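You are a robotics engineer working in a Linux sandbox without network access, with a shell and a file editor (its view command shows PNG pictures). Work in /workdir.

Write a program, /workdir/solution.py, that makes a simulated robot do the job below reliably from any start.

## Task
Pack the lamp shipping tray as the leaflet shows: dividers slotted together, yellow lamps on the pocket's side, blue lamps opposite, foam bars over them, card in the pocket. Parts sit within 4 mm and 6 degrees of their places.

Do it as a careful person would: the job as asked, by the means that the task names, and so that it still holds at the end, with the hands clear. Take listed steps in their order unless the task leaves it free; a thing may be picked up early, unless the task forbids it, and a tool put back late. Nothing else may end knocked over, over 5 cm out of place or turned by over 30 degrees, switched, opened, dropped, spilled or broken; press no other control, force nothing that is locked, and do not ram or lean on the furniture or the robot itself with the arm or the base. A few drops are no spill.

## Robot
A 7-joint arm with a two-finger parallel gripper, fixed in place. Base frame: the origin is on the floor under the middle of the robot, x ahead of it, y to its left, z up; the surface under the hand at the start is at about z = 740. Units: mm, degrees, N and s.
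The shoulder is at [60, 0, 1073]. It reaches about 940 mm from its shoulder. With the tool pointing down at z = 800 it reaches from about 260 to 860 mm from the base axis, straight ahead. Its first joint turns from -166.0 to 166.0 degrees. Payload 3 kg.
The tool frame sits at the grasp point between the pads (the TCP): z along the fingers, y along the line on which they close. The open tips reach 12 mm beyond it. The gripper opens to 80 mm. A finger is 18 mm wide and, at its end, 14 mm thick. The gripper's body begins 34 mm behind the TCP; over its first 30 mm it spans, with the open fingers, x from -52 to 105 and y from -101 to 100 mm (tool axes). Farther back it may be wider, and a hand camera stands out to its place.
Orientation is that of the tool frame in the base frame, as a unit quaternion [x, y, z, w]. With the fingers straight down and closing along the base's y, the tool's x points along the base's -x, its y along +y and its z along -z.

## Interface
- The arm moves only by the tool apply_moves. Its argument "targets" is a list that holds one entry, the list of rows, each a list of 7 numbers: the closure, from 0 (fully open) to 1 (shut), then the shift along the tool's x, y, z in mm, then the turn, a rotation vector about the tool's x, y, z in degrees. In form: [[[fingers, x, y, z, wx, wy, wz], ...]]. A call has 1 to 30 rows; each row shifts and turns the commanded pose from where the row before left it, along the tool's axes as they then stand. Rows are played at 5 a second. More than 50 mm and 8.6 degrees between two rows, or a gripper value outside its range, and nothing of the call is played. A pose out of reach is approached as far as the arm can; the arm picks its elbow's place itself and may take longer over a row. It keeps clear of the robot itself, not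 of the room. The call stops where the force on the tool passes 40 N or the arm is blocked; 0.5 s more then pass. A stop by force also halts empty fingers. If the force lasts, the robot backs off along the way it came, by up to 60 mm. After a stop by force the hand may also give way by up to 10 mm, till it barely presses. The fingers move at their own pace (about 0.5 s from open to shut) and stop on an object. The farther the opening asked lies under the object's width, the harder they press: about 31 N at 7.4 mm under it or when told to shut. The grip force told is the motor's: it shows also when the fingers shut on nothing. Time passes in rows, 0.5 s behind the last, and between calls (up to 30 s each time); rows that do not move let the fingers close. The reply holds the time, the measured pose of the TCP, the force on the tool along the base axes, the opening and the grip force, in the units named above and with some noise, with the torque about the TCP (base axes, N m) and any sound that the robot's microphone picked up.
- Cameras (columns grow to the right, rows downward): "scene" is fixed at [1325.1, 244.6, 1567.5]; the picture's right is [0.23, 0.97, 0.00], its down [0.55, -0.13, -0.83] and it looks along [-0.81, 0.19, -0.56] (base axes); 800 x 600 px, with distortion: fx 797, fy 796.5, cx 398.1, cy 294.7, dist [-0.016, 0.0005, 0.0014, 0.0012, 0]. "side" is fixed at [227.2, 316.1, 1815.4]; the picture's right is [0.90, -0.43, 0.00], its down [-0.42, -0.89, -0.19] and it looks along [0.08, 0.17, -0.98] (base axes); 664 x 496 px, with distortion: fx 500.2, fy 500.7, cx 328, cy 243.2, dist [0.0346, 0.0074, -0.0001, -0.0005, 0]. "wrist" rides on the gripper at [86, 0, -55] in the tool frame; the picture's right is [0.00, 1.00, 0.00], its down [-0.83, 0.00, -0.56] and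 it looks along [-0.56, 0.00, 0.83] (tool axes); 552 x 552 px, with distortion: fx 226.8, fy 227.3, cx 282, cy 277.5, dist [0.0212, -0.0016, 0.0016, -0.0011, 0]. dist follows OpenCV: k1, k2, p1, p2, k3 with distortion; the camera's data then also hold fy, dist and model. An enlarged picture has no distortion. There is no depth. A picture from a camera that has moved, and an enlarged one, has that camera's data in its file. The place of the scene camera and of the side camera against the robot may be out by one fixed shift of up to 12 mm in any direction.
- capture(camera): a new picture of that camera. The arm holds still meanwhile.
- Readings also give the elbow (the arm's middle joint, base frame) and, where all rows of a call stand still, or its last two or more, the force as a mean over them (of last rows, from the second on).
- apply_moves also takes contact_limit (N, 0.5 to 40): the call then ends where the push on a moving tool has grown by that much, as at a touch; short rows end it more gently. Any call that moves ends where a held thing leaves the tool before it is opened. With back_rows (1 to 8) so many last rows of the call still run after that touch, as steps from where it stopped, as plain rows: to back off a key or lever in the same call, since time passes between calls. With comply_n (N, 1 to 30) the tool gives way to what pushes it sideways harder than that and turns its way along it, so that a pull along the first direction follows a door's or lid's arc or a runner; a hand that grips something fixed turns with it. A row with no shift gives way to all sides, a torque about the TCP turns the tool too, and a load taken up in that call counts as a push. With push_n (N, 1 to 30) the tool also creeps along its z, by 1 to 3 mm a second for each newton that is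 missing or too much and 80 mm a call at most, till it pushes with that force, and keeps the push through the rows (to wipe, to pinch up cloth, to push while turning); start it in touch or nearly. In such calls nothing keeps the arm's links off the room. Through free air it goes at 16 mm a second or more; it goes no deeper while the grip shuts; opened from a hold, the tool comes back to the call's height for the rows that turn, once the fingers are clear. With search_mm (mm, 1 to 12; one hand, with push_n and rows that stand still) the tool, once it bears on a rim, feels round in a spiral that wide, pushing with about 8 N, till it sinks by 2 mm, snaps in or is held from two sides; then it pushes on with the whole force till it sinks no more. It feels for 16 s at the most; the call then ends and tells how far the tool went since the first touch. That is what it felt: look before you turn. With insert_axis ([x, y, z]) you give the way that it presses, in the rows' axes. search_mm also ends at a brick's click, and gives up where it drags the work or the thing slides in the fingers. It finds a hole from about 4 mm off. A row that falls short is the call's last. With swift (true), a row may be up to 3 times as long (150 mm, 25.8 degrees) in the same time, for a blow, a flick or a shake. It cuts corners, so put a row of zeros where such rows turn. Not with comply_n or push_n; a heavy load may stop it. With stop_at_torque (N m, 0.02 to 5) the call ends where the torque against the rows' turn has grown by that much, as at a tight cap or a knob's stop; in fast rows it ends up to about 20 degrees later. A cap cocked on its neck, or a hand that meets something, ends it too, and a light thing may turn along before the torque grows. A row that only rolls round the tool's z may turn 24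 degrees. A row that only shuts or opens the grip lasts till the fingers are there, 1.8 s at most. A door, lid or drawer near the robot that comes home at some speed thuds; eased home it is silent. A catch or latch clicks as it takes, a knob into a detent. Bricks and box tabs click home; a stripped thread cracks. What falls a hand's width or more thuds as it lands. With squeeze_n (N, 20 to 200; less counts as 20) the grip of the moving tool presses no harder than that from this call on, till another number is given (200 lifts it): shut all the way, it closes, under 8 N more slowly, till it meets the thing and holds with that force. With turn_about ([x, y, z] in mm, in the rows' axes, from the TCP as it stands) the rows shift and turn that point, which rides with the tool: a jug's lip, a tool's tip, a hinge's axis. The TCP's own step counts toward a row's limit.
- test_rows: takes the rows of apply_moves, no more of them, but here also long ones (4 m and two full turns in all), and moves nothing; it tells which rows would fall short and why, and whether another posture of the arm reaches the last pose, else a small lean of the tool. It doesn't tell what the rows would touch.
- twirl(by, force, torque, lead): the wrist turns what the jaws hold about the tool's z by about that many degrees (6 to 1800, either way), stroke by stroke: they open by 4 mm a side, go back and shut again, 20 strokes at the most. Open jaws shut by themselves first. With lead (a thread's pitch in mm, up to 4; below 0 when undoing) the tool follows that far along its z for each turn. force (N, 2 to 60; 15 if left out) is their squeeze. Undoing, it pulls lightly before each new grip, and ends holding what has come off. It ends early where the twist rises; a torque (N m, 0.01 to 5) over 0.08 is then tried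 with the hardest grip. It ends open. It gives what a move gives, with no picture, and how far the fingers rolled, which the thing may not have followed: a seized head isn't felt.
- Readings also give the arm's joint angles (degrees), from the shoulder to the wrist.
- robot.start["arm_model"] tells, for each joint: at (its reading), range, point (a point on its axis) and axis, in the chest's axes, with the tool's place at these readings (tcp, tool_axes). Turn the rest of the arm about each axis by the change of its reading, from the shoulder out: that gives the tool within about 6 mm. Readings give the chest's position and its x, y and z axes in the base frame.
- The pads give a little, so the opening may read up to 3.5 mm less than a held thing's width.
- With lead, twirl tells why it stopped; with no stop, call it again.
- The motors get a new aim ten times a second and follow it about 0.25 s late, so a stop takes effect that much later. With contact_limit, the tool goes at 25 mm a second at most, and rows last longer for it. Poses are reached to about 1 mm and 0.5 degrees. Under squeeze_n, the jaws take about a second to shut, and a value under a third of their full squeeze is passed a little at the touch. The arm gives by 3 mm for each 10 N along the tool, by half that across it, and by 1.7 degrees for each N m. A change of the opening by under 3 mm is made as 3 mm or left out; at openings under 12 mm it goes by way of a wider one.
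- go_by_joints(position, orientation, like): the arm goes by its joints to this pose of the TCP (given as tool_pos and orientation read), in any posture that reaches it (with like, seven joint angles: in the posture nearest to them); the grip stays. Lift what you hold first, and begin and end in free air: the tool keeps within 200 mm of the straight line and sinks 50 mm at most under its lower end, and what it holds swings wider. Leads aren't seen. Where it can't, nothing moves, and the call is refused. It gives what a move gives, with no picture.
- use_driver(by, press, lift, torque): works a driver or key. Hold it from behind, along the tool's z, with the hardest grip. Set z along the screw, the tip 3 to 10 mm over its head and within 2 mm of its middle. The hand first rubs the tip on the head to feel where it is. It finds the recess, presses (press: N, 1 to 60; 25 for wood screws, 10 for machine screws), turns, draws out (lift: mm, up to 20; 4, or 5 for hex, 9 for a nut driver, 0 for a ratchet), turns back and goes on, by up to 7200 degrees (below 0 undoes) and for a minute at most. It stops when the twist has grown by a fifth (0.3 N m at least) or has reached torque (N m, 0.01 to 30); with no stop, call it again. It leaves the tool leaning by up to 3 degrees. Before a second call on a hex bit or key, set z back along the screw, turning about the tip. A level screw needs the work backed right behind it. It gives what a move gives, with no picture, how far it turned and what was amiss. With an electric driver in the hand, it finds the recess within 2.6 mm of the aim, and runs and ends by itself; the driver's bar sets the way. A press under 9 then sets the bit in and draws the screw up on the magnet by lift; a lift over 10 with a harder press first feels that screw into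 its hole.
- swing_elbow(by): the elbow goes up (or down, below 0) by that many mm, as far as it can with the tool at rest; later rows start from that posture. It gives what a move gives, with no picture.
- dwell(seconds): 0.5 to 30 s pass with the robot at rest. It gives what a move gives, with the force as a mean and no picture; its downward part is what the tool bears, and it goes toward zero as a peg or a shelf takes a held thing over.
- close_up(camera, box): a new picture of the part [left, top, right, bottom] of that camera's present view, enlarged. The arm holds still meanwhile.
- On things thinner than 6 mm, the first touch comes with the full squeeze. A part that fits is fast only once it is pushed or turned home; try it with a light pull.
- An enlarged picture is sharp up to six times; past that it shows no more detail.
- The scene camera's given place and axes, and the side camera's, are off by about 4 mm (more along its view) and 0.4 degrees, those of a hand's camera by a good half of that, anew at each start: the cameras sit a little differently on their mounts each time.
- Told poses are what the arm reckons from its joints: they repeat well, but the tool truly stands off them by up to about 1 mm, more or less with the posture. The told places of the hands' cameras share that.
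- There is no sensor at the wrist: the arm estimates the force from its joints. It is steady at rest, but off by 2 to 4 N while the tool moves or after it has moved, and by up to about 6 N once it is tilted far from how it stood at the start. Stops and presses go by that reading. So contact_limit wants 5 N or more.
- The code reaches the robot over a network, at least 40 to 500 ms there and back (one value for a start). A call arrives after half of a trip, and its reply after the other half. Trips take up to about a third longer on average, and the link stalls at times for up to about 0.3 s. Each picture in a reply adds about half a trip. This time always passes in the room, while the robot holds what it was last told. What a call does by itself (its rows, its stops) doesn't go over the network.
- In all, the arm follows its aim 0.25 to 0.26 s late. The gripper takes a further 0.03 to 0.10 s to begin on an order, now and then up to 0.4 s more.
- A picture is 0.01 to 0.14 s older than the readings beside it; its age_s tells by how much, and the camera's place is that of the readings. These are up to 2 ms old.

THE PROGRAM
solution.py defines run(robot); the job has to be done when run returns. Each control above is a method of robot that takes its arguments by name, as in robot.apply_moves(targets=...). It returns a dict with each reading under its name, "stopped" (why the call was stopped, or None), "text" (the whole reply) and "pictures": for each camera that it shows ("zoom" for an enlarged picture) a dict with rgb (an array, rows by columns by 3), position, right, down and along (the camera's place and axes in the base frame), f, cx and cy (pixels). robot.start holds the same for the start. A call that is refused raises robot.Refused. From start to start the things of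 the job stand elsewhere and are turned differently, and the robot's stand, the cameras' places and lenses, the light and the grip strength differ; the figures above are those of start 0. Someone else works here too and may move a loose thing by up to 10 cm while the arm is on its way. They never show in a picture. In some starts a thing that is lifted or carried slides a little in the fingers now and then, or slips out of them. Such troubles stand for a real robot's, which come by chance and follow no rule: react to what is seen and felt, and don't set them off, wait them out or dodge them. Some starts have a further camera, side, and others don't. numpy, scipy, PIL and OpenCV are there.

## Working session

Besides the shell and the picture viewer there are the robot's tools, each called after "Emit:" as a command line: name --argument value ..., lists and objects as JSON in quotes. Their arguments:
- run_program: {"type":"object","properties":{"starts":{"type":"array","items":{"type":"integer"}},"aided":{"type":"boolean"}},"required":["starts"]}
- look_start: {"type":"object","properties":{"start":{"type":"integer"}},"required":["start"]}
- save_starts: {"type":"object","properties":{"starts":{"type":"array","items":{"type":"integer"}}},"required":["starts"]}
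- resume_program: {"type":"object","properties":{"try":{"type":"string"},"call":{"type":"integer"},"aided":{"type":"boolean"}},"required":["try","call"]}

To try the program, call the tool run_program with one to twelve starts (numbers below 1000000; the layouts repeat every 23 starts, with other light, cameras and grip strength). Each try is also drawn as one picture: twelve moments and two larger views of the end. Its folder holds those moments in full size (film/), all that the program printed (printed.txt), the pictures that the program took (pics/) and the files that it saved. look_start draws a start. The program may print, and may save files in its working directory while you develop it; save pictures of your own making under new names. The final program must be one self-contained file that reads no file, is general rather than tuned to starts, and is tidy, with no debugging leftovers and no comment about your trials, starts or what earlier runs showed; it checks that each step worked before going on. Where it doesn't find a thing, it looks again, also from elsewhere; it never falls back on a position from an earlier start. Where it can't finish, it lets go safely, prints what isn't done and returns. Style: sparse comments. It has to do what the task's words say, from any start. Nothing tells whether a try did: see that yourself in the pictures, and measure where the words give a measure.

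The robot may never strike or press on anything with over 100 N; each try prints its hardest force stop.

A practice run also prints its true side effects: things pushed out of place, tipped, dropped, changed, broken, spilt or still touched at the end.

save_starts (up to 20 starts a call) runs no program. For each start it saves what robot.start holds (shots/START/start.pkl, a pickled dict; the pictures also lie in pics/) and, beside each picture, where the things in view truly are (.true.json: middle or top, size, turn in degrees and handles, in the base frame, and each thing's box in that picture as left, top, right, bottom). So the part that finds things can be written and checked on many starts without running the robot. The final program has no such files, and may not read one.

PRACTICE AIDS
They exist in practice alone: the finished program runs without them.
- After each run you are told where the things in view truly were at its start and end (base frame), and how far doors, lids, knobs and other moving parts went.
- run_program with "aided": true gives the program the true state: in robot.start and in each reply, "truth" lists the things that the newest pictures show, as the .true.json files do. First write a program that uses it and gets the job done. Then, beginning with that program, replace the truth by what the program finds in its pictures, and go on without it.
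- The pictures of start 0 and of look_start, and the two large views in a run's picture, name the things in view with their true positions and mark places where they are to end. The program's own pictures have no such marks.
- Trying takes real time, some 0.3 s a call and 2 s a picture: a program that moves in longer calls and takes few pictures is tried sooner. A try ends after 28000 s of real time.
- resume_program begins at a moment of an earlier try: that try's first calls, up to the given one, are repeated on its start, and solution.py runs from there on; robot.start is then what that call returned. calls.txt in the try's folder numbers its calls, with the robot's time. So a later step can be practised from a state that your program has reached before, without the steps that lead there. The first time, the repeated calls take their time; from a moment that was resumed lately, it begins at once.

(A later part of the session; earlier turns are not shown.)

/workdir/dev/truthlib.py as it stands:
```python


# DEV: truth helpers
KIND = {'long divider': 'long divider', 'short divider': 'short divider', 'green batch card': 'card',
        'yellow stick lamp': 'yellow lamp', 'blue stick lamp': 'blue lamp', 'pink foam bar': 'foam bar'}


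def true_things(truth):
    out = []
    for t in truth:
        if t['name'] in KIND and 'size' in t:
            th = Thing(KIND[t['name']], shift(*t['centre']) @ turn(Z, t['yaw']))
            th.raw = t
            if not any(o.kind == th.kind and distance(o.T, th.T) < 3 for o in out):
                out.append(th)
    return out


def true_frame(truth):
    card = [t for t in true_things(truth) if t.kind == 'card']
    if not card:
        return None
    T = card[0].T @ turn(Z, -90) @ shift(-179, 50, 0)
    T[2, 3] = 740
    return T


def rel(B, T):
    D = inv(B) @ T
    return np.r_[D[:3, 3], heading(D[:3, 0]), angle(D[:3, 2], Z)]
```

```bash
cd /workdir && cat src/d_cam.py src/e_fit.py
```

```text
# ---------------------------------------------------------------- pictures

# Hue, its tolerance, and the least and most strength of colour, all against the bench's grey.
HUES = {'wood': (-51, 14, .2, 1.), 'yellow': (-79, 13, .4, 9), 'pink': (12, 30, .16, 9),
        'blue': (138, 24, .3, 9), 'green': (-141, 30, .2, 9)}
COLOURS = (*HUES, 'white', 'grey', 'dark')


def ramp(x, zero, one):
    return np.clip((x - zero) / (one - zero), 0, 1)


def blur(image, sigma):
    return cv2.GaussianBlur(image, (0, 0), sigma)


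def grown(mask, size):
    return cv2.dilate(mask.astype(np.uint8), np.ones((size, size))) > 0


class Camera:
    """What is learnt of a camera: the correction to its told pose and the bench's colour in it."""

    def __init__(self):
        self.mount, self.grey = np.zeros(6), np.full(3, 100.)

    def learn_grey(self, views, points):
        pixels = np.vstack([view.rgb[v[seen], u[seen]] for view in views
                            for v, u, seen in [view.locate(view.project(points))]])
        if len(pixels) > 50:
            pixels = pixels[np.argsort(pixels[:, 1])]
            self.grey = np.median(pixels[len(pixels) // 2:int(.85 * len(pixels))], axis=0) + 1.


class View:
    def __init__(self, picture, camera, tool=None, width=80.):
        self.rgb, self.camera = picture['rgb'], camera
        u, _, vt = np.linalg.svd(np.transpose([picture[k] for k in ('right', 'down', 'along')]))
        self.told = pose(picture['position'], u @ vt)
        self.f = np.array([picture['f'], picture.get('fy', picture['f'])])
        self.centre = np.array([picture['cx'], picture['cy']])
        self.dist = [float(k) for k in picture.get('dist', ())]
        self.size = np.array(self.rgb.shape[1::-1])
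        self.open = np.ones(self.rgb.shape[:2], np.uint8)
        if tool is not None:
            for box in hand_boxes(width)[5:] + [[-1.], [1.]]:
                self.open[self.outline(put(tool, lattice(*box.T)))] = 0
            body = lattice([23], span(-100, 100, 20), (-60, -33))
            self.open[self.outline(put(tool, body))] = 0

    @property
    def T(self):
        return self.told @ shift(*self.camera.mount[:3]) @ turn(self.camera.mount[3:])

    @property
    def eye(self):
        return self.T[:3, 3]

    def pixels(self, q):
        """Pixels of points given in the camera's frame."""
        depth = np.maximum(q[..., 2], 1e-3)
        x, y = np.clip(q[..., 0] / depth, -2.5, 2.5), np.clip(q[..., 1] / depth, -2.5, 2.5)
        if self.dist:
            k1, k2, p1, p2, _ = self.dist
            r = x * x + y * y
            g = 1 + r * (k1 + r * k2)
            x, y = (x * g + 2 * p1 * x * y + p2 * (r + 2 * x * x),
                    y * g + 2 * p2 * x * y + p1 * (r + 2 * y * y))
        return np.stack([x, y], axis=-1) * self.f.astype(q.dtype) + self.centre.astype(q.dtype)

    def project(self, points):
        return self.pixels(put(inv(self.T), points))

    def locate(self, uv):
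        """Rows and columns of the pixels, and which of them show the room."""
        u, v = np.moveaxis(np.clip(uv + .5, 0, self.size - 1).astype(np.int32), -1, 0)
        inside = (u > 2) & (v > 2) & (u < self.size[0] - 3) & (v < self.size[1] - 3)
        return v, u, inside & (self.open[v, u] > 0)

    def outline(self, points):
        mask = np.zeros_like(self.open)
        cv2.fillConvexPoly(mask, cv2.convexHull(np.round(self.project(points)).astype(np.int32)), 1)
        return mask > 0

    def logs(self, floor):
        return np.log((self.rgb / self.camera.grey + floor).astype(np.float32) / (1 + floor))

    def colours(self):
        red, light, blue = np.moveaxis(blur(self.logs(.07), .9), -1, 0)
        hue, strength = np.degrees(np.arctan2(blue - light, red - light)), np.hypot(red - light, blue - light)
        maps = [ramp(abs(wrap(hue - h)), 1.3 * spread, .7 * spread) * ramp(strength, .7 * least, 1.2 * least)
                * ramp(strength, 1.2 * most, .9 * most) for h, spread, least, most in HUES.values()]
        plain = ramp(strength, .24, .14)
        maps += [plain * ramp(light, 0, .3), plain * ramp(light, -1.9, -1.3),
                 ramp(strength, .45, .3) * ramp(light, -.35, -.65)]
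        return np.stack(maps, axis=-1, dtype=np.float16)

    def edges(self, sigma):
        """Twice the direction of the edges near each pixel, as a vector of length 1 on a clear one."""
        return self.blurred_edges(1.3 ** round(np.log(max(sigma, .9)) / np.log(1.3)))

    def blurred_edges(self, sigma):
        return blur(self.thin_edges, sigma) * np.float32(2.5 * sigma)

    def thin_edges(self):
        smooth = blur(self.logs(.14), float(np.clip(self.f[0] / 400, .7, 1.6)))
        mean = smooth.mean(axis=2, keepdims=True)
        smooth = np.concatenate([mean, .9 * (smooth - mean)], axis=2)
        gx, gy = (cv2.Sobel(smooth, -1, *order, scale=1 / 8) for order in ((1, 0), (0, 1)))
        double = np.stack([(gx * gx - gy * gy).sum(axis=2), 2 * (gx * gy).sum(axis=2)], axis=-1)
        strength = np.sqrt(np.linalg.norm(double, axis=2))
        across = np.arctan2(double[..., 1], double[..., 0]) / 2
        v, u = np.indices(strength.shape, np.float32)
        sides = [cv2.remap(strength, u + s * np.cos(across), v + s * np.sin(across), cv2.INTER_LINEAR)
                 for s in (-1, 1)]
        bend = np.maximum(2 * strength - sides[0] - sides[1], 1e-6)
        crest = np.maximum(0, 1 - abs(sides[1] - sides[0]) / (2 * bend))
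        floor = max(.004, 1.5 * np.median(strength))
        weight = crest * ramp(strength, floor, 3.5 * floor) * cv2.erode(self.open, np.ones((3, 3)))
        return (unit(double) * weight[..., None]).astype(np.float32)

    def segments(self):
        """The rays to both ends of each long straight edge."""
        logs = self.logs(.14)
        layers = (logs.mean(axis=2), logs[..., 0] - logs[..., 2], logs[..., 0] - logs[..., 1])
        found = [cv2.createLineSegmentDetector(quant=1.5).detect(np.clip(140 + 110 * layer, 0, 255).astype(np.uint8))[0]
                 for layer in layers]
        uv = np.concatenate([np.reshape([] if ends is None else ends, (-1, 2, 2)) for ends in found])
        v, u, _ = self.locate(np.linspace(uv[:, 0], uv[:, 1], 9))
        support = np.linalg.norm(self.edges(1)[v, u], axis=2).mean(axis=0)
        uv = uv[(np.linalg.norm(uv[:, 1] - uv[:, 0], axis=1) > 16) & (support > .25)]
        rays = np.concatenate([(uv - self.centre) / self.f, np.ones((len(uv), 2, 1))], axis=2)
        for _ in range(3):
            rays[..., :2] += (uv - self.pixels(rays)) / self.f
        return unit(rays) @ self.T[:3, :3].T

    def without(self, known):
        """A copy that lacks the colours of known things, given as pairs of colour and points."""
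        rest = copy.copy(self)
        rest.colours = self.colours.copy()
        for colour, points in known:
            rest.colours[grown(self.outline(points), 3), COLOURS.index(colour)] = 0
        return rest

    def since(self, earlier):
        """A copy with only those colours and edges that an earlier picture from the same place lacks."""
        now, old = (blur(view.logs(.14), 1.) for view in (self, earlier))
        around = np.ones((3, 3))
        change = np.maximum(now - cv2.dilate(old, around), cv2.erode(old, around) - now).max(axis=2)
        changed = binary_opening(change > .05, around)
        news = copy.copy(self)
        news.colours = self.colours * grown(changed, 3)[..., None]
        news.thin_edges = self.thin_edges * grown(changed, 9)[..., None]
        return news


class HandCamera(Camera):
    def __init__(self, arm):
        super().__init__()
        self.arm = arm
        self.full = View(arm.robot.start['pictures']['wrist'], self)
        self.on_tool = inv(arm.T) @ self.full.told

    def tool_pose(self, eye, azimuth, lean):
        """The tool's pose that puts the camera at eye."""
        T = fingers_down(azimuth, lean)
        return moved(T, eye - (T @ self.on_tool)[:3, 3])

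    def take(self, points=None):
        """A picture, enlarged to the points if any are given."""
        side = size = self.full.size[0]
        if points is not None:
            uv = np.clip(self.full.pixels(put(inv(self.arm.T @ self.on_tool), points)), 0, side)
            size = int(np.clip(np.ptp(uv, axis=0).max() + 16, side / 3, side))
        if size > .85 * side:
            picture = self.arm.robot.capture(camera='wrist')['pictures']['wrist']
        else:
            left, top = np.clip((uv.min(axis=0) + uv.max(axis=0) - size) / 2, 0, side - size).astype(int)
            box = [int(left), int(top), int(left) + size, int(top) + size]
            picture = self.arm.robot.close_up(camera='wrist', box=box)['pictures']['zoom']
        return View(picture, self, self.arm.T, self.arm.width)


# ---------------------------------------------------------------- what things look like

def line(a, b, normals=(Z, Z), step=8., weight=1.):
    """Samples of an edge: point, direction, the normals of its two faces, and weight."""
    a, b = np.array(a, float), np.array(b, float)
    n = max(1, round(np.linalg.norm(b - a) / step))
    return [np.r_[a + (b - a) * (k + .5) / n, unit(b - a), *normals, weight] for k in range(n)]


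def loop(points, normal=Z, **options):
    return [row for a, b in zip(points, np.roll(points, -1, axis=0))
            for row in line(a, b, (normal, normal), **options)]


def rectangle(x, y, z, half_x, half_y):
    return np.array([(x + i * half_x, y + j * half_y, z) for i, j in ((-1, -1), (1, -1), (1, 1), (-1, 1))])


def prism(outline, axis, depth, step=8., across=1.):
    """The edges of a flat shape, given anticlockwise about the axis, and of its thickness."""
    outline = np.array(outline, float)
    ends = np.roll(outline, -1, axis=0)
    outward = unit(np.cross(ends - outline, axis))
    rows, half = [], axis * depth / 2
    for k, (a, b) in enumerate(zip(outline, ends)):
        for side in (-1, 1):
            rows += line(a + side * half, b + side * half, (outward[k], side * axis), step)
        rows += line(a - half, a + half, (outward[k - 1], outward[k]), step, across)
    return rows


def patch(points, normal, colour, weight):
    """Surface points that should show a colour, or with a weight below 0 should not."""
    points = np.reshape(points, (-1, 3))
    normals = np.broadcast_to(normal, points.shape)
    return [np.r_[p, n, COLOURS.index(colour), weight / len(points)] for p, n in zip(points, normals)]


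def rim_points(x, y, z, half_x, half_y, step=20.):
    return np.array(loop(rectangle(x, y, z, half_x, half_y), step=step))[:, :3]


class Shape:
    def __init__(self, colour, lines, patches, sketch=()):
        self.colour, self.lines, self.patches = colour, np.array(lines), np.array(patches)
        self.sketch = np.array(sketch)

    def lines_seen(self, eye):
        rays = unit(eye - self.lines[:, :3])
        facing = np.maximum(*(np.sum(rays * self.lines[:, k:k + 3], axis=1) for k in (6, 9)))
        return self.lines[facing > .03]


class LampShape(Shape):
    PROFILE = np.array([(-55, 12), (-32, 12), (-29.5, 13.6), (-15, 15.9), (46, 16),
                        (50.5, 15.2), (53.5, 13.7), (56, 10.8), (57, 7)])
    BAND = (-29.5, 18)

    def __init__(self, colour, other):
        def surface(*heights):
            return np.vstack([ring(np.interp(z, *self.PROFILE.T), z, 8) for z in heights])

        band, cap, screw = surface(-24, -15, -6, 3, 12), surface(24, 34, 45), surface(-50, -41)
        rings = [row for z in self.BAND for a, b in itertools.pairwise(
                     np.resize(ring(np.interp(z, *self.PROFILE.T), z, 20), (21, 3)))
                 for row in line(a, b, [unit((a + b) * [1, 1, 0])] * 2)]
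        parts = ((band, colour, 1), (band, other, -.8), (cap, colour, -.6), (screw, colour, -.25))
        patches = [row for points, name, weight in parts for row in patch(points, unit(points * [1, 1, 0]), name, weight)]
        super().__init__(colour, rings, patches + patch(surface(54), unit(surface(54) - 42 * Z), 'white', .2))

    def lines_seen(self, eye):
        """The rings of the coloured band, and the outline as it is seen from the eye."""
        z = np.r_[span(-54, 42, 6), 46, 49, 51.5, 53.5, 55, 56, 56.7]
        r, slope = np.interp(z, *self.PROFILE.T), np.gradient(np.interp(z, *self.PROFILE.T), z)
        cos = (r + slope * (eye[2] - z)) / max(np.hypot(*eye[:2]), 1e-3)
        rows = []
        for side in (-1, 1):
            a = np.arctan2(eye[1], eye[0]) + side * np.arccos(np.clip(cos, -1, 1))
            points = np.stack([r * np.cos(a), r * np.sin(a), z], axis=1)
            points = points[:np.count_nonzero(abs(cos) < 1) + 1] if abs(cos[0]) < 1 else points[:0]
            rows += [row for p, q in itertools.pairwise(points) for row in line(p, q, step=6)]
        return np.vstack([super().lines_seen(eye), *rows])


def plate_shape(kind, colour):
    length, thick, height = SIZE[kind]
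    x, z = length / 2, height / 2
    slots = {'long divider': GROOVES, 'short divider': (0,), 'card': ()}[kind]
    notch = [(5.2, 0), (2.75, -5), (2.75, -26), (-2.75, -26), (-2.75, -5), (-5.2, 0)]
    notches = [(s + dx, z + dz) for s in slots[::-1] for dx, dz in notch]
    cut = 0 if kind == 'card' else 3
    outline = [(x, z - cut), (x - cut, z), *notches, (cut - x, z), (-x, z - cut),
               (-x, cut - z), (cut - x, -z), (x - cut, -z), (x, cut - z)]
    outline = np.array(list(dict.fromkeys(outline))) * (-1 if kind == 'short divider' else 1)
    columns = [c for c in span(8 - x, x - 8, 18) if all(abs(c - s) > 6 for s in slots)]
    areas = [(lattice(columns, [0], span(3 if kind == 'card' else 8 - z, z - 8, 17)), 1),
             (rim_points(0, 0, 0, x + 6, z + 6)[:, [0, 2, 1]], -.2 if colour == 'grey' else -.7)]
    if kind == 'card':
        areas.append((lattice(columns, [0], (-12, -26)), -.5))  # its white label
    patches = [row for side in (-1, 1) for points, weight in areas
               for row in patch(points + side * thick / 2 * Y, side * Y, colour, weight)]
    patches += patch(lattice(columns, [0], [z]), Z, colour, .15)
    return Shape(colour, prism(np.insert(outline, 1, 0, axis=1), -Y, thick, across=3), patches,
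                 loop(rectangle(0, 0, 0, x, z)[:, [0, 2, 1]], step=12))


def bar_shape():
    lines = prism(rectangle(0, 0, 0, 106, 23.5), Z, 18)
    patches = []
    for side in (-1, 1):
        for x in CELLS:
            lines += loop(rectangle(x, 0, 9 * side, 20, 20), side * Z, step=10, weight=.6)
        solid = np.vstack([rim_points(0, 0, 9 * side, 103, 21), lattice(GROOVES, (-10, 0, 10), [9 * side])])
        patches += (patch(solid, side * Z, 'pink', 1) + patch(lattice(CELLS, [0], [0]), side * Z, 'pink', -.3)
                    + patch(rim_points(0, 0, 0, 116, 34), side * Z, 'pink', -.6)
                    + patch(lattice(span(-100, 100, 25), [23.5 * side], [0]), side * Y, 'pink', .3))
    return Shape('pink', lines, patches, loop(rectangle(0, 0, 0, 106, 23.5), step=16))


def tray_shape():
    (ox, oy), (ix, iy) = TRAY_OUTER, TRAY_INNER
    lines = []
    for side in (-1, 1):
        lines += line((-ox, side * oy, RIM), (ox, side * oy, RIM), (Z, side * Y), 6)
        lines += line((side * ox, -oy, RIM), (side * ox, oy, RIM), (Z, side * X), 6)
        for x in CELLS:
            lines += line((x - 19, side * iy, RIM), (x + 19, side * iy, RIM), (Z, -side * Y), 6)
        for y in (-35, 35):
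            lines += line((side * ix, y - 26, RIM), (side * ix, y + 26, RIM), (Z, -side * X), 6)
    walls = [row for side in (-1, 1)
             for row in patch(lattice(span(-105, 105, 35), [side * oy], (30, 55)), side * Y, 'wood', .3)
             + patch(lattice([side * ox], span(-60, 60, 30), (30, 55)), side * X, 'wood', .2)]
    return Shape('wood', lines,
                 walls + patch(rim_points(0, 0, RIM, ox - 5, oy - 5, 30), Z, 'wood', 1)
                 + patch(lattice((-54, 0, 54), (-12, 0, 12), [45]), Z, 'dark', .7)
                 + patch(lattice((-54, 0, 54), (-12, 0, 12), [45]), Z, 'wood', -.5)
                 + patch(rim_points(0, 0, 0, ox + 25, oy + 30, 40), Z, 'wood', -.4),
                 loop(rectangle(0, 0, RIM, ox - 5, oy - 5), step=25))


def pocket_shape():
    return Shape('grey', line((-91, -83, 62.5), (-19, -83, 62.5), step=3)
                 + line((-91, -85, 62), (-19, -85, 62), step=3),
                 patch(lattice(span(-85, -25, 10), [-82.5], (35, 45, 55)), -Y, 'grey', 1))


def slab_shape(half_x, half_y, z, colour, holes=()):
    lines = loop(rectangle(0, 0, z, half_x, half_y))
    for x, y in holes:
        lines += loop(rectangle(x, y, z - 3, 14, 14), step=12)
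    return Shape(colour, lines, patch(rim_points(0, 0, z, half_x - 8, half_y - 8), Z, colour, 1)
                 + patch(rim_points(0, 0, 0, half_x + 14, half_y + 14), Z, colour, -.8),
                 loop(rectangle(0, 0, z, half_x, half_y), step=20))


LEAFLET_LEAN = turn(X, 60)
RACK_HOLES = lattice((-33, 33), (-93, -31, 31, 93))
STAND_SLOTS = (-66, -33, 0, 33, 66)


def leaflet_shape():
    def leaning(points):
        return put(LEAFLET_LEAN, points)

    normal = LEAFLET_LEAN[:3, 2]
    outline = loop(leaning(rectangle(0, 148.5, 0, 210, 148.5)), normal, step=20)
    return Shape('white', outline,
                 patch(leaning(rim_points(0, 148.5, 0, 202, 140, 30)), normal, 'white', 1)
                 + patch(leaning(rim_points(0, 148.5, 0, 224, 162, 30)), normal, 'white', -1), outline)


SHAPES = {'long divider': plate_shape('long divider', 'wood'), 'card': plate_shape('card', 'green'),
          'short divider': plate_shape('short divider', 'grey'), 'foam bar': bar_shape(),
          'blue lamp': LampShape('blue', 'yellow'), 'yellow lamp': LampShape('yellow', 'blue'),
          'tray': tray_shape(), 'pocket': pocket_shape(), 'leaflet': leaflet_shape(),
          'stand': slab_shape(*STAND_HALF, 6, 'wood'), 'rack': slab_shape(*RACK_HALF, 34, 'dark', RACK_HOLES)}


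# ---------------------------------------------------------------- fitting shapes to pictures

RANDOM = np.random.default_rng(0)


def in_camera(view, poses, vectors, points=True):
    C = (inv(view.T) @ poses).astype(np.float32)
    turned = vectors.astype(np.float32) @ C[:, :3, :3].transpose(0, 2, 1)
    return turned + C[:, None, :3, 3] if points else turned


def colour_score(shape, views, poses):
    """About 1 where the shape's colours are seen as they should be."""
    P = shape.patches
    colour, weight = P[:, 6].astype(int), P[:, 7].astype(np.float32)
    total, most = 0, .25
    for view in views:
        q, normals = in_camera(view, poses, P[:, :3]), in_camera(view, poses, P[:, 3:6], False)
        v, u, seen = view.locate(view.pixels(q))
        counts = seen * ramp(-np.einsum('ijk,ijk->ij', normals, unit(q)), .02, .3)
        total = total + (counts * view.colours[v, u, colour]) @ weight
        most = most + counts @ np.maximum(weight, 0)
    return total / most


def edge_score(lines, views, poses, slack):
    """The share of the lines, one set for each view, that have an edge within slack mm."""
    total, most = 0, 3.
    for L, view in zip(lines, views):
        if not len(L):
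            continue
        q = in_camera(view, poses, L[:, :3])
        uv = view.pixels(q)
        along = view.pixels(q + in_camera(view, poses, L[:, 3:6], False)) - uv
        scale = view.f[0] / np.maximum(q[..., 2], 30)
        length = np.maximum(np.linalg.norm(along, axis=-1), 1e-6)
        dx, dy = along[..., 0] / length, along[..., 1] / length
        found = cv2.remap(view.edges(slack * np.median(scale)), uv, None, cv2.INTER_LINEAR)
        support = np.maximum(found[..., 0] * (dy * dy - dx * dx) - 2 * found[..., 1] * dx * dy, 0)
        counts = view.locate(uv)[2] * np.minimum(1, 1.5 * length / scale) * L[:, 12]
        total, most = total + (1.3 * np.tanh(support) * counts).sum(axis=1), most + counts.sum(axis=1)
    return total / most


def moves(steps):
    """Poses from rows of shift and rotation vector."""
    T = np.tile(np.eye(4), (len(steps), 1, 1))
    T[:, :3, :3], T[:, :3, 3] = Rotation.from_rotvec(steps[:, 3:], degrees=True).as_matrix(), steps[:, :3]
    return T


def climb(score, start, spread, rounds):
    """Maximises a score of rows of numbers by drawing ever closer round the best ones."""
    free = np.flatnonzero(spread)
    best, mean, cover = start, start[free], np.diag(np.square(spread[free]))
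    for _ in range(rounds):
        rows = np.tile(best, (40 + 25 * len(free), 1))
        rows[1:, free] = RANDOM.multivariate_normal(mean, cover, len(rows) - 1)
        elite = rows[np.argsort(-score(rows))[:6 + 2 * len(free)]]
        best, mean = elite[0], elite[:len(elite) // 2, free].mean(axis=0)
        cover = .8 * np.atleast_2d(np.cov(elite[:, free].T)) + .12 * cover
    return best


class Fit:
    def __init__(self, T, colour, edges):
        self.T, self.colour, self.edges = T, colour, edges
        self.score = edges + .5 * colour


def judge(kind, views, T, slack=.4):
    shape = SHAPES[kind]
    lines = [shape.lines_seen(put(inv(T), view.eye)) for view in views]
    return Fit(T, float(colour_score(shape, views, T[None])[0]),
               float(np.ravel(edge_score(lines, views, T[None], slack))[0]))


def fit(kind, views, T, spread, frame=None, slacks=(2.5, 1., .3), doubt=.002):
    """Fits a shape near T. Spread: how far it may shift along and turn about the frame's axes."""
    shape, spread = SHAPES[kind], np.array(spread, float)
    frame = shift(*T[:3, 3]) if frame is None else frame
    row, rest = np.zeros(6), inv(frame) @ T
    for k, slack in enumerate(slacks):
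        now = frame @ moves(row[None])[0] @ rest
        lines = [shape.lines_seen(put(inv(now), view.eye)) for view in views]

        def score(rows):
            poses = frame @ moves(rows) @ rest
            value = edge_score(lines, views, poses, slack) - doubt * np.sum((rows / (spread + 1e-9)) ** 2, axis=1)
            return value + .6 * colour_score(shape, views, poses) if k < len(slacks) - 1 else value

        row = climb(score, row, spread * (1 if k == 0 else min(1, 1.2 * slacks[k - 1] / spread[:3].max())),
                    3 + np.count_nonzero(spread))
    return judge(kind, views, frame @ moves(row[None])[0] @ rest)


def rim_hits(view, T, reach):
    """The tray's rim points that the view shows, their pixels, and the way across the edge per mm."""
    L = SHAPES['tray'].lines
    offsets = np.linspace(-reach, reach, 41)
    uv = view.project(put(T, L[:, None, :3] + offsets[:, None] * L[:, None, 9:12]))
    warmth = blur((view.rgb / view.camera.grey @ [1, 0, -1]).astype(np.float32), 1.)
    fall = -np.gradient(cv2.remap(warmth, uv.astype(np.float32), None, cv2.INTER_CUBIC), axis=1)
    weights = np.maximum(fall - .6 * fall.max(axis=1, keepdims=True), 1e-9)
    hits = np.einsum('ij,ijk->ik', weights, uv) / weights.sum(axis=1)[:, None]
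    across = unit(view.project(put(T, L[:, :3] + L[:, 3:6])) - uv[:, 20]) @ [[0, 1], [-1, 0]]
    across /= view.f[0] / np.linalg.norm(put(T, L[:, :3]) - view.eye, axis=1)[:, None]
    good = view.locate(uv)[2].all(axis=1) & (np.maximum(fall, 0).sum(axis=1) > .08)
    return L[good, :3], hits[good], across[good]


def calibrate(views, T):
    """Fits the tray's frame together with the hand camera's mount; also gives the misfit in mm."""
    camera = views[0].camera
    row = np.r_[np.zeros(3), camera.mount]

    def tray(row):
        return T @ shift(*row[:2]) @ turn(Z, row[2])

    def misfit(row):
        camera.mount = row[3:]
        return np.concatenate([np.sum((view.project(put(tray(row), points)) - hits) * across, axis=1)
                               for view, (points, hits, across) in zip(views, found)])

    for reach in (8, 5, 3.5, 3):
        found = [rim_hits(view, tray(row), reach) for view in views]
        row = least_squares(lambda row: np.r_[misfit(row), row[3:] * np.repeat([.5, 4], 3)],
                            row, loss='cauchy', f_scale=.15 * reach).x
    return tray(row), float(np.median(abs(misfit(row))))
```

```bash
cd /workdir && cat src/f_find.py; cat dev/mk.sh dev/mkdrop.sh dev/sum.sh dev/dsum.sh dev/drop.py dev/spy.py
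```

```text
# ---------------------------------------------------------------- finding things

def grid_poses(frame, points, turns):
    """Every one of the turns at every one of the points, both given in the frame."""
    poses = np.tile(turns, (len(points), 1, 1))
    poses[:, :3, 3] += np.repeat(points, len(turns), axis=0)
    return frame @ poses


def yaws(step, full=180):
    return np.array([turn(Z, a) for a in np.arange(0, full, step)])


def coloured(views, colour, frame, points, share=.55):
    """The points that have the colour in most of the views that show them."""
    seen, hits = 0, 0
    for view in views:
        v, u, inside = view.locate(view.project(put(frame, points)))
        seen, hits = seen + inside, hits + inside * view.colours[v, u, COLOURS.index(colour)]
    return points[(hits > share * seen) & (seen >= min(2, len(views)))]


def ranking(score, poses):
    scores = [score(poses[k:k + 1000]) for k in range(0, len(poses), 1000)]
    return np.argsort(-np.concatenate([[], *scores]))


def best_guesses(kind, views, poses, count, apart=12., slack=2.5):
    """The poses that look most like the thing, no two of them much alike."""
    shape = SHAPES[kind]

    def score(part):
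        outline = edge_score([shape.sketch] * len(views), views, part, slack)
        return outline + .6 * colour_score(shape, views, part)

    poses = poses[ranking(score, poses)]
    kept = []
    while len(poses) and len(kept) < count:
        kept.append(poses[0])
        x, _, z = np.einsum('nij,ij->jn', poses[:, :3, :3], poses[0][:3, :3])
        alike = z > .95 if kind in LAMPS else np.minimum(abs(x), abs(z)) > .95
        poses = poses[~alike | (np.linalg.norm(poses[:, :3, 3] - poses[0][:3, 3], axis=1) > apart)]
    return kept


def on_bench(s, degrees):
    return (s, s, 0, 0, 0, degrees)


def find_fixture(kind, views, frame, points, turns, step, count=4):
    fits = [fit(kind, views, T, on_bench(step, 3), slacks=(6, 3, 1.5))
            for T in best_guesses(kind, views, grid_poses(frame, points, turns), count, 3 * step, .6 * step)]
    return max(fits, key=lambda f: f.score, default=None)


def find_tray(view, top):
    """The tray in one far picture, with its -y side towards the robot."""
    points = lattice(np.arange(-600, 1000, 10), np.arange(-950, 950, 10), [top])
    points = points[abs(np.linalg.norm(points[:, :2] - SHOULDER[:2], axis=1) - 600) < 280]
    view.camera.learn_grey([view], points)
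    wood = coloured([view], 'wood', np.eye(4), points + RIM * Z)
    points = points[cKDTree(wood[:, :2]).query(points[:, :2])[0] < 80] if len(wood) else points[:0]
    found = find_fixture('tray', [view], np.eye(4), points, yaws(9), 10, 8)
    if found and found.T[:3, 1] @ (found.T[:3, 3] - SHOULDER) < 0:
        found.T = found.T @ turn(Z, 180)
    return found


BENCH_AREA = ((-660, 600), (-290, 280))


def area_points(step, heights=(0,)):
    return lattice(*[np.arange(*limits, step) for limits in BENCH_AREA], heights)


def frames_along(x, rolls):
    """Turns whose x lies along the direction, rolled about it by each angle from z up."""
    y = unit(np.cross(Z, x) + 1e-6 * Y)
    return np.array([pose(R=np.transpose([x, y, np.cross(x, y)])) @ turn(X, a) for a in rolls])


def resting_guesses(kind, views, bench):
    """Poses in which the part stands or lies level where its colour is seen."""
    colour, (length, thick, height) = SHAPES[kind].colour, SIZE[kind]

    def spread(z, step, turns, at=0, share=.45):
        return grid_poses(bench.T, coloured(views, colour, bench.T, area_points(step, [z + at]), share) - at * Z, turns)

    if kind in LAMPS:
        holes = grid_poses(bench.rack, np.insert(RACK_HOLES, 2, 8 + height / 2, axis=1), np.eye(4)[None])
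        cells = [place for row in LAMPS for place in bench.places(row)]
        return np.concatenate([holes, cells, spread(height / 2, 5, np.eye(4)[None], -18, .2)])
    if kind == 'foam bar':
        return spread(height / 2, 6, yaws(4), 6)
    slots = grid_poses(bench.stand, lattice(STAND_SLOTS, span(-15, 15, 5), [6 + height / 2]), turn(Z, 90)[None])
    slots = np.concatenate([slots, bench.places(kind)])
    if colour == 'grey':
        return slots
    flat = yaws(3, 360) @ turn(X, 90) @ shift(z=-16 * (kind == 'card'))
    return np.concatenate([slots, spread(height / 2, 5, yaws(3)), spread(thick + 1, 6, flat)])


def tumbled_lamps(kind, views, frame):
    seeds = coloured(views, SHAPES[kind].colour, frame, area_points(7, np.arange(10, 130, 9)), .4)
    axes = [turn(Z, a) @ turn(Y, tilt) @ shift(z=8) for tilt in (1, 22, 45, 68, 90, 112, 135, 160)
            for a in np.arange(0, 360, 22 / np.sin(np.radians(tilt)))]
    return grid_poses(frame, seeds, np.array(axes))


def straight_edges(views, frame):
    """Straight edges above the bench that several views agree on, as pairs of end points."""
    found = []
    for (a, A), (b, B) in itertools.permutations([(view, view.segments()) for view in views], 2):
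        normals, along = unit(np.cross(B[:, 0], B[:, 1])), B[:, 1] - B[:, 0]
        slope = np.einsum('iek,jk->ije', A, normals)
        ends = a.eye + A[:, None] * ((normals @ (b.eye - a.eye))[:, None] / (slope + 1e-9))[..., None]
        place = np.einsum('ijek,jk->ije', unit(ends - b.eye) - B[:, :1], along / np.sum(along ** 2, axis=1)[:, None])
        shared = np.minimum(place.max(axis=2), 1) - np.maximum(place.min(axis=2), 0)
        found.append(ends[(shared > .6 * np.ptp(place, axis=2)) & (abs(slope).min(axis=2) > .06)])
    ends = np.concatenate(found)
    q, length = put(inv(frame), ends), np.linalg.norm(ends[:, 1] - ends[:, 0], axis=1)
    low, high = np.transpose([*BENCH_AREA, (-4, 150)])
    ends = ends[((q > low) & (q < high)).all(axis=(1, 2)) & (length > 32) & (length < 235)]
    poses = np.tile(np.eye(4), (len(ends), 1, 1))
    poses[:, :3, 3], poses[:, :3, 0] = ends[:, 0], (ends[:, 1] - ends[:, 0]) / 50
    ruler = np.array(line((0, 0, 0), (50, 0, 0), step=5))
    kept = np.zeros((0, 2, 3))
    for pair in ends[ranking(lambda part: edge_score([ruler] * len(views), views, part, 1.), poses)[:3000]]:
        if len(kept) < 300 and all(abs(kept - p).max(axis=(1, 2)).min(initial=99) > 6 for p in (pair, pair[::-1])):
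            kept = np.concatenate([kept, [pair]])
    return kept


def tumbled_boards(kind, edges):
    """Poses in which one of the part's long edges lies on one of these."""
    length, thick, height = SIZE[kind]
    poses = [np.zeros((0, 4, 4))]
    for a, b in edges:
        for long, wide, rest in ((length, height, np.eye(4)), (height, length, turn(Y, 90)))[:1 + (kind == 'card')]:
            spare = long - np.linalg.norm(b - a)
            if -8 < spare < .7 * long:
                middles = (a + b) / 2 + span(-spare / 2, spare / 2, 8)[:, None] * unit(b - a)
                offset = shift(0, thick / 2 if kind == 'foam bar' else 0, -wide / 2) @ rest
                poses.append(grid_poses(np.eye(4), middles, frames_along(unit(b - a), range(0, 360, 10)) @ offset))
    return np.concatenate(poses)


def levelled(kind, T, bench):
    """The pose near T in which the part rests level on whatever is under it, or None."""
    if kind in LAMPS:
        T = shift(*T[:3, 3]) @ turn(Z, heading(T[:3, 2])) @ turn(Y, angle(T[:3, 2], Z))
    k = np.argmax(abs(T[2, :3]))
    up = T[:3, k] * np.sign(T[2, k])
    holders = [(bench.tray, np.add(TRAY_OUTER, 6), PLACES[kind][0][2] - SIZE[kind][2] / 2),
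               (bench.rack, RACK_HALF, 8 if k == 2 and kind in LAMPS else 34), (bench.stand, STAND_HALF, 6)]
    floor = next((z for F, half, z in holders if all(abs(put(inv(F), T[:3, 3])[:2]) < half)), 0)
    sink = T[2, 3] - SIZE[kind][k] / 2 - bench.top - floor
    if angle(up, Z) > 6 or abs(sink) > (9 if kind in LAMPS else 6.5):
        return None
    return raised(swung(T, up, Z), -sink)


def best_views(kind, views, T, count=4):
    """The views that show a part near T from closest by and least hidden."""
    def worth(view):
        shown = view.locate(view.project(put(T, corners(SIZE[kind]))))[2].mean()
        if kind in LAMPS:
            shown *= np.clip(colour_score(SHAPES[kind], [view], T[None])[0], .05, .5)
        return -shown / np.linalg.norm(view.eye - T[:3, 3])
    return sorted(views, key=worth)[:count]


def refine(kind, views, T, bench, doubt=3.):
    """Fits a part near T: as resting level, unless some other pose is clearly better."""
    def level_fit(T):
        T = levelled(kind, T, bench)
        return None if T is None else fit(kind, views, T, on_bench(doubt, 2 * (kind not in LAMPS or T[2, 2] < .5)))

    best = level_fit(T)
    if not best or best.edges < .42 or (kind in PLATES and best.T[2, 2] < .5):
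        free = fit(kind, views, best.T if best else T, (doubt, doubt, doubt) + (7 if kind in LAMPS else 4,) * 3)
        best = best or level_fit(free.T)
        free.score -= .1 if kind in LAMPS or abs(free.T[2, 1]) < .8 else .04
        if not best or free.score > best.score:
            best = free
    if kind not in LAMPS and best.T[2, 2] < .95:
        flipped = judge(kind, views, best.T @ turn(X, 180))
        if (flipped.T[2, 2] > 0 if kind == 'foam bar' else flipped.edges + .5 * flipped.colour > best.edges + .5 * best.colour):
            best.T = flipped.T
    return best


def claimed(kind, T, bench, but=None):
    """Whether a known part of the same shape takes up this pose."""
    half = np.add(SIZE[kind], 4) / 2
    return any((abs(put(inv(T) @ t.T, .6 * SKINS[kind])) < half).all(axis=1).mean() > .25
               for t in bench.things if t is not but and SIZE[t.kind] == SIZE[kind])


def candidates(kind, views, bench, guesses):
    """The guesses that hold up in a fit, best first, each with the views that it was fitted in."""
    fits, solids = [], cKDTree(np.vstack(bench.solids()))

    def borne(T):
        points = put(T, SKINS[kind])
        return -7 < points[:, 2].min() - bench.top < 12 or (T[2, 3] > bench.top + 10 and solids.query(points)[0].min() < 15)

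    for T in guesses:
        near = best_views(kind, views, T)
        f = refine(kind, near, T, bench)
        dbg('      ', kind, rel(bench.T, f.T).round(), 'e%.2f c%.2f' % (f.edges, f.colour))  #D
        if f.edges > .3 and f.colour > .2 and borne(f.T):
            fits.append((f, near))
    return sorted(fits, key=lambda pair: -pair[0].score)


def find_front(views, frame):
    """The y of the bench's front edge."""
    edge = np.array(line((-400, 0, 0), (400, 0, 0), step=10))
    ys = np.arange(-420, -180, .5)
    return ys[np.argmax(edge_score([edge] * len(views), views, np.array([frame @ shift(y=y) for y in ys]), .5))]


def map_clutter(views, bench):
    """Points that unknown things may take up: those through which no view sees the bare bench."""
    heights = np.arange(0, 121, 8)
    points = area_points(6, heights)
    bare, other = 0, 0
    for view in views:
        light = blur(view.logs(.07)[..., 1], 1.)
        plain = ((view.colours[..., COLOURS.index('grey')] > .5) & (light > -.6) & (light < .3)
                 & (blur(np.linalg.norm(view.thin_edges, axis=2), 1.5) < .06))
        known = grown(np.any([view.outline(solid) for solid in bench.solids()], axis=0), 7)
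        v, u, seen = view.locate(view.project(put(bench.T, points)))
        bare, other = bare + (seen & (plain & ~known)[v, u]), other + (seen & ~(plain | known)[v, u])
    taken = ((bare == 0) & (other > 1) & (points[:, 1] > bench.front + 6))
    taken = np.cumprod(taken.reshape(len(np.arange(*BENCH_AREA[0], 6)), -1, len(heights)), axis=2) > 0
    taken[..., 1:] = binary_opening(taken[..., 1:], np.ones((3, 3, 1)))
    points = put(bench.T, points[taken.ravel()] * [1, 1, .6] + 4 * Z)
    return points[cKDTree(np.vstack(bench.solids())[:, :2]).query(points[:, :2])[0] > 9]
cd /workdir
if [ "$1" = final ]; then cat src/*.py | grep -v '#D$' > solution.py; else cat src/*.py dev/truthlib.py dev/spy.py $2 > solution.py; fi
python3 -c "import ast;ast.parse(open('/workdir/solution.py').read())"; wc -l solution.py
cd /workdir; sed "s/__KINDS__/$1/; s/__ROWS__/$2/; s/__ONLY__/${3:-$1}/" dev/drop.py > /tmp/drop.py; sh dev/mk.sh dev /tmp/drop.py
# usage: sum.sh RUNNUMBER
cd /workdir; for d in runs/$1_start*; do echo "== $d"; grep -E "Looking|Stopped|MOVED|STAGE|missing \{'|stop@|sound@|END|Not packed|down \([^0]|down \(0, [^0]|Error|line " $d/printed.txt | cut -c1-${2:-170} | head -${3:-30}; done
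cd /workdir; for d in runs/$1_start*; do echo "== $d"; grep -E "DROP|TRUE|slid|rests.*tilt [0-9]*.9|Looking|Stopped|MOVED|STAGE|missing \{'|stop@|END|Not packed|down \([^0]|down \(0, [^0]|Error|line |stock.*tilt ([1-9][0-9]*/|[0-9]*/[1-9][0-9]|[0-9]*/[3-9])" $d/printed.txt | grep -v "dropped" | sed 's/ real.*\]//; s/  */ /g' | cut -c1-${2:-150} | head -${3:-40}; done


# DEV: drops parts on purpose
DROP_KINDS = __KINDS__
DROP_ROWS = __ROWS__
ONLY = __ONLY__
_travel, _undone, _stock = Job.travel, Job.undone, Job.take_stock
DROPS = dict(n=0, rng=None, last=None)
TRIES_PER_PART = 6


def travel(self, goal, load=None):
    if DROPS['rng'] is None:
        DROPS['rng'] = np.random.default_rng(int(self.robot.start['pictures']['scene']['rgb'].sum()))
    key = load and (load[0], len(self.bench.vacant(load[0])))
    if load and load[0] in DROP_KINDS and key != DROPS['last']:
        DROPS['last'] = key
        if len(DROP_ROWS) == 4:
            goal = goal.copy()
            goal[:3, 3] = put(self.bench.T, (DROPS['rng'].uniform(*DROP_ROWS[:2]), DROPS['rng'].uniform(*DROP_ROWS[2:]), 190))
            _travel(self, goal, load)
            poses, k = [goal, goal], 0
        else:
            poses = Room(self.bench).route(self.arm.T, goal, self.arm.width, load)
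            k = min(int(DROPS['rng'].integers(*DROP_ROWS)), len(poses) - 2)
        poses = poses[:k + 2]
        steps = [inv(A) @ B for A, B in zip([self.arm.T] + poses, poses)]
        wide = 1 - (self.held.hold.width + 5) / 80
        rows = [[self.arm.closure if i < k else wide, *map(float, S[:3, 3]), *map(float, rotvec(S[:3, :3]))] for i, S in enumerate(steps)]
        self.arm.read(self.robot.apply_moves(targets=[rows[:30]]))
        self.arm.closure, self.held = wide, None
        DROPS['n'] += 1
        print('DROP', load[0], 'row', k, 'at', rel(self.bench.T, self.arm.T)[:3].round())
        raise Trouble('dropped')
    _travel(self, goal, load)


def stock(self, views):
    for t in true_things(SPY.seen):
        if t.raw['tilt'] > 4:
            print('  TRUE', t.kind, rel(self.bench.T, t.T)[:4].round(), t.raw['tilt'])
    _stock(self, views)


Job.travel, Job.take_stock = travel, stock
Job.undone = lambda self: [k for k in _undone(self) if k in ONLY]


# DEV instrumentation
import pickle
import resource
import time
np.set_printoptions(suppress=True, linewidth=200, precision=1)
SPY = None


class Spy:
    def __init__(self, robot):
        self.robot, self.start, self.n, self.tag, self.last = robot, robot.start, 0, '', robot.start
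        self.truth = robot.start.get('truth')
        self.Refused, self.calls, self.t0 = robot.Refused, 0, time.time()
        self.wides, self.seen = [], []
        self.B = true_frame(self.truth) if self.truth else None

    def __getattr__(self, name):
        def call(**kw):
            r = getattr(self.robot, name)(**kw)
            self.calls += 1
            self.truth = r.get('truth', self.truth)
            if name == 'capture' and self.tag == 'wide':
                self.wides = (self.wides + [r.get('truth') or []])[-7:]
                self.seen = sum(self.wides, [])
            if 'tool_pos' in r:
                self.last = r
            if r.get('stopped') and 'as was asked' not in r['stopped']:
                print('   stop@%d:' % self.calls, r['stopped'][:70], np.round(r.get('wrist_force', 0), 1))
            if 'heard' in r['text']:
                print('   sound@%d:' % self.calls, [l for l in r['text'].split('\n') if 'heard' in l][:2])
            if name in ('capture', 'close_up'):
                d = dict(list(r['pictures'].values())[0])
                d.update(png=cv2.imencode('.png', d['rgb'][..., ::-1])[1].tobytes(), truth=r.get('truth'), call=self.calls,
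                         tool_pos=self.last['tool_pos'], orientation=self.last['orientation'], grip=self.last['grip_width'])
                del d['rgb']
                pickle.dump(d, open('p%03d_%s.pkl' % (self.n, self.tag.replace(' ', '_')), 'wb'))
                self.n += 1
            return r
        return call


def spy(robot):
    global SPY
    SPY = Spy(robot)
    return SPY


def tag(name):
    SPY.tag = name


def calls():
    return '[call %d p%d t%.0f real %.0f cpu %.0f %dMB]' % (SPY.calls, SPY.n, SPY.last['time_s'], time.time() - SPY.t0, time.process_time(), resource.getrusage(0).ru_maxrss / 1e3)


def dbg(*a):
    print(*a)


def true_T():
    return SPY.B if SPY.B is not None else np.eye(4)


def err(kind, T, truth=None):
    if not SPY.truth:
        return ''
    c = [t for t in true_things(truth or SPY.truth) if t.kind == kind]
    if not c:
        return 'unseen'
    t = min(c, key=lambda t: distance(t.T, T))
    return 'err%s tilt %.0f/%.0f' % (true_T()[:3, :3].T @ (T[:3, 3] - t.T[:3, 3]), angle(T[:3, 2], Z), t.raw['tilt'])


def report(job):
    b = job.bench
    for t in b.things:
        if t in b.loose(t.kind):
            print('  stock', t.kind, rel(b.T, t.T).round(), err(t.kind, t.T, SPY.seen))
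    print('  missing', {k: job.missing(k) for k in PLACES if job.missing(k)}, 'front', b.front, calls())
    save(job, 'state%03d.pkl' % SPY.n)


def save(job, name):
    b = job.bench
    pickle.dump(dict(T=b.T, tray=b.tray, stand=b.stand, rack=b.rack, fixtures=b.fixtures, clutter=b.clutter, front=b.front,
                     things=[(t.kind, t.T) for t in b.things], mount=job.camera.mount, grey=job.camera.grey, tool=job.arm.T), open(name, 'wb'))


def finish(job):
    if job.bench:
        save(job, 'state_end.pkl')
    print('END', calls())
    print(' ' * 2500)
```

```bash
cd /workdir && sh dev/mk.sh dev && df -h /workdir | tail -1 && du -sh runs
```

```text
1972 solution.py
/dev/vda        252G  4.3G   77G   6% /
2.7G	runs
```

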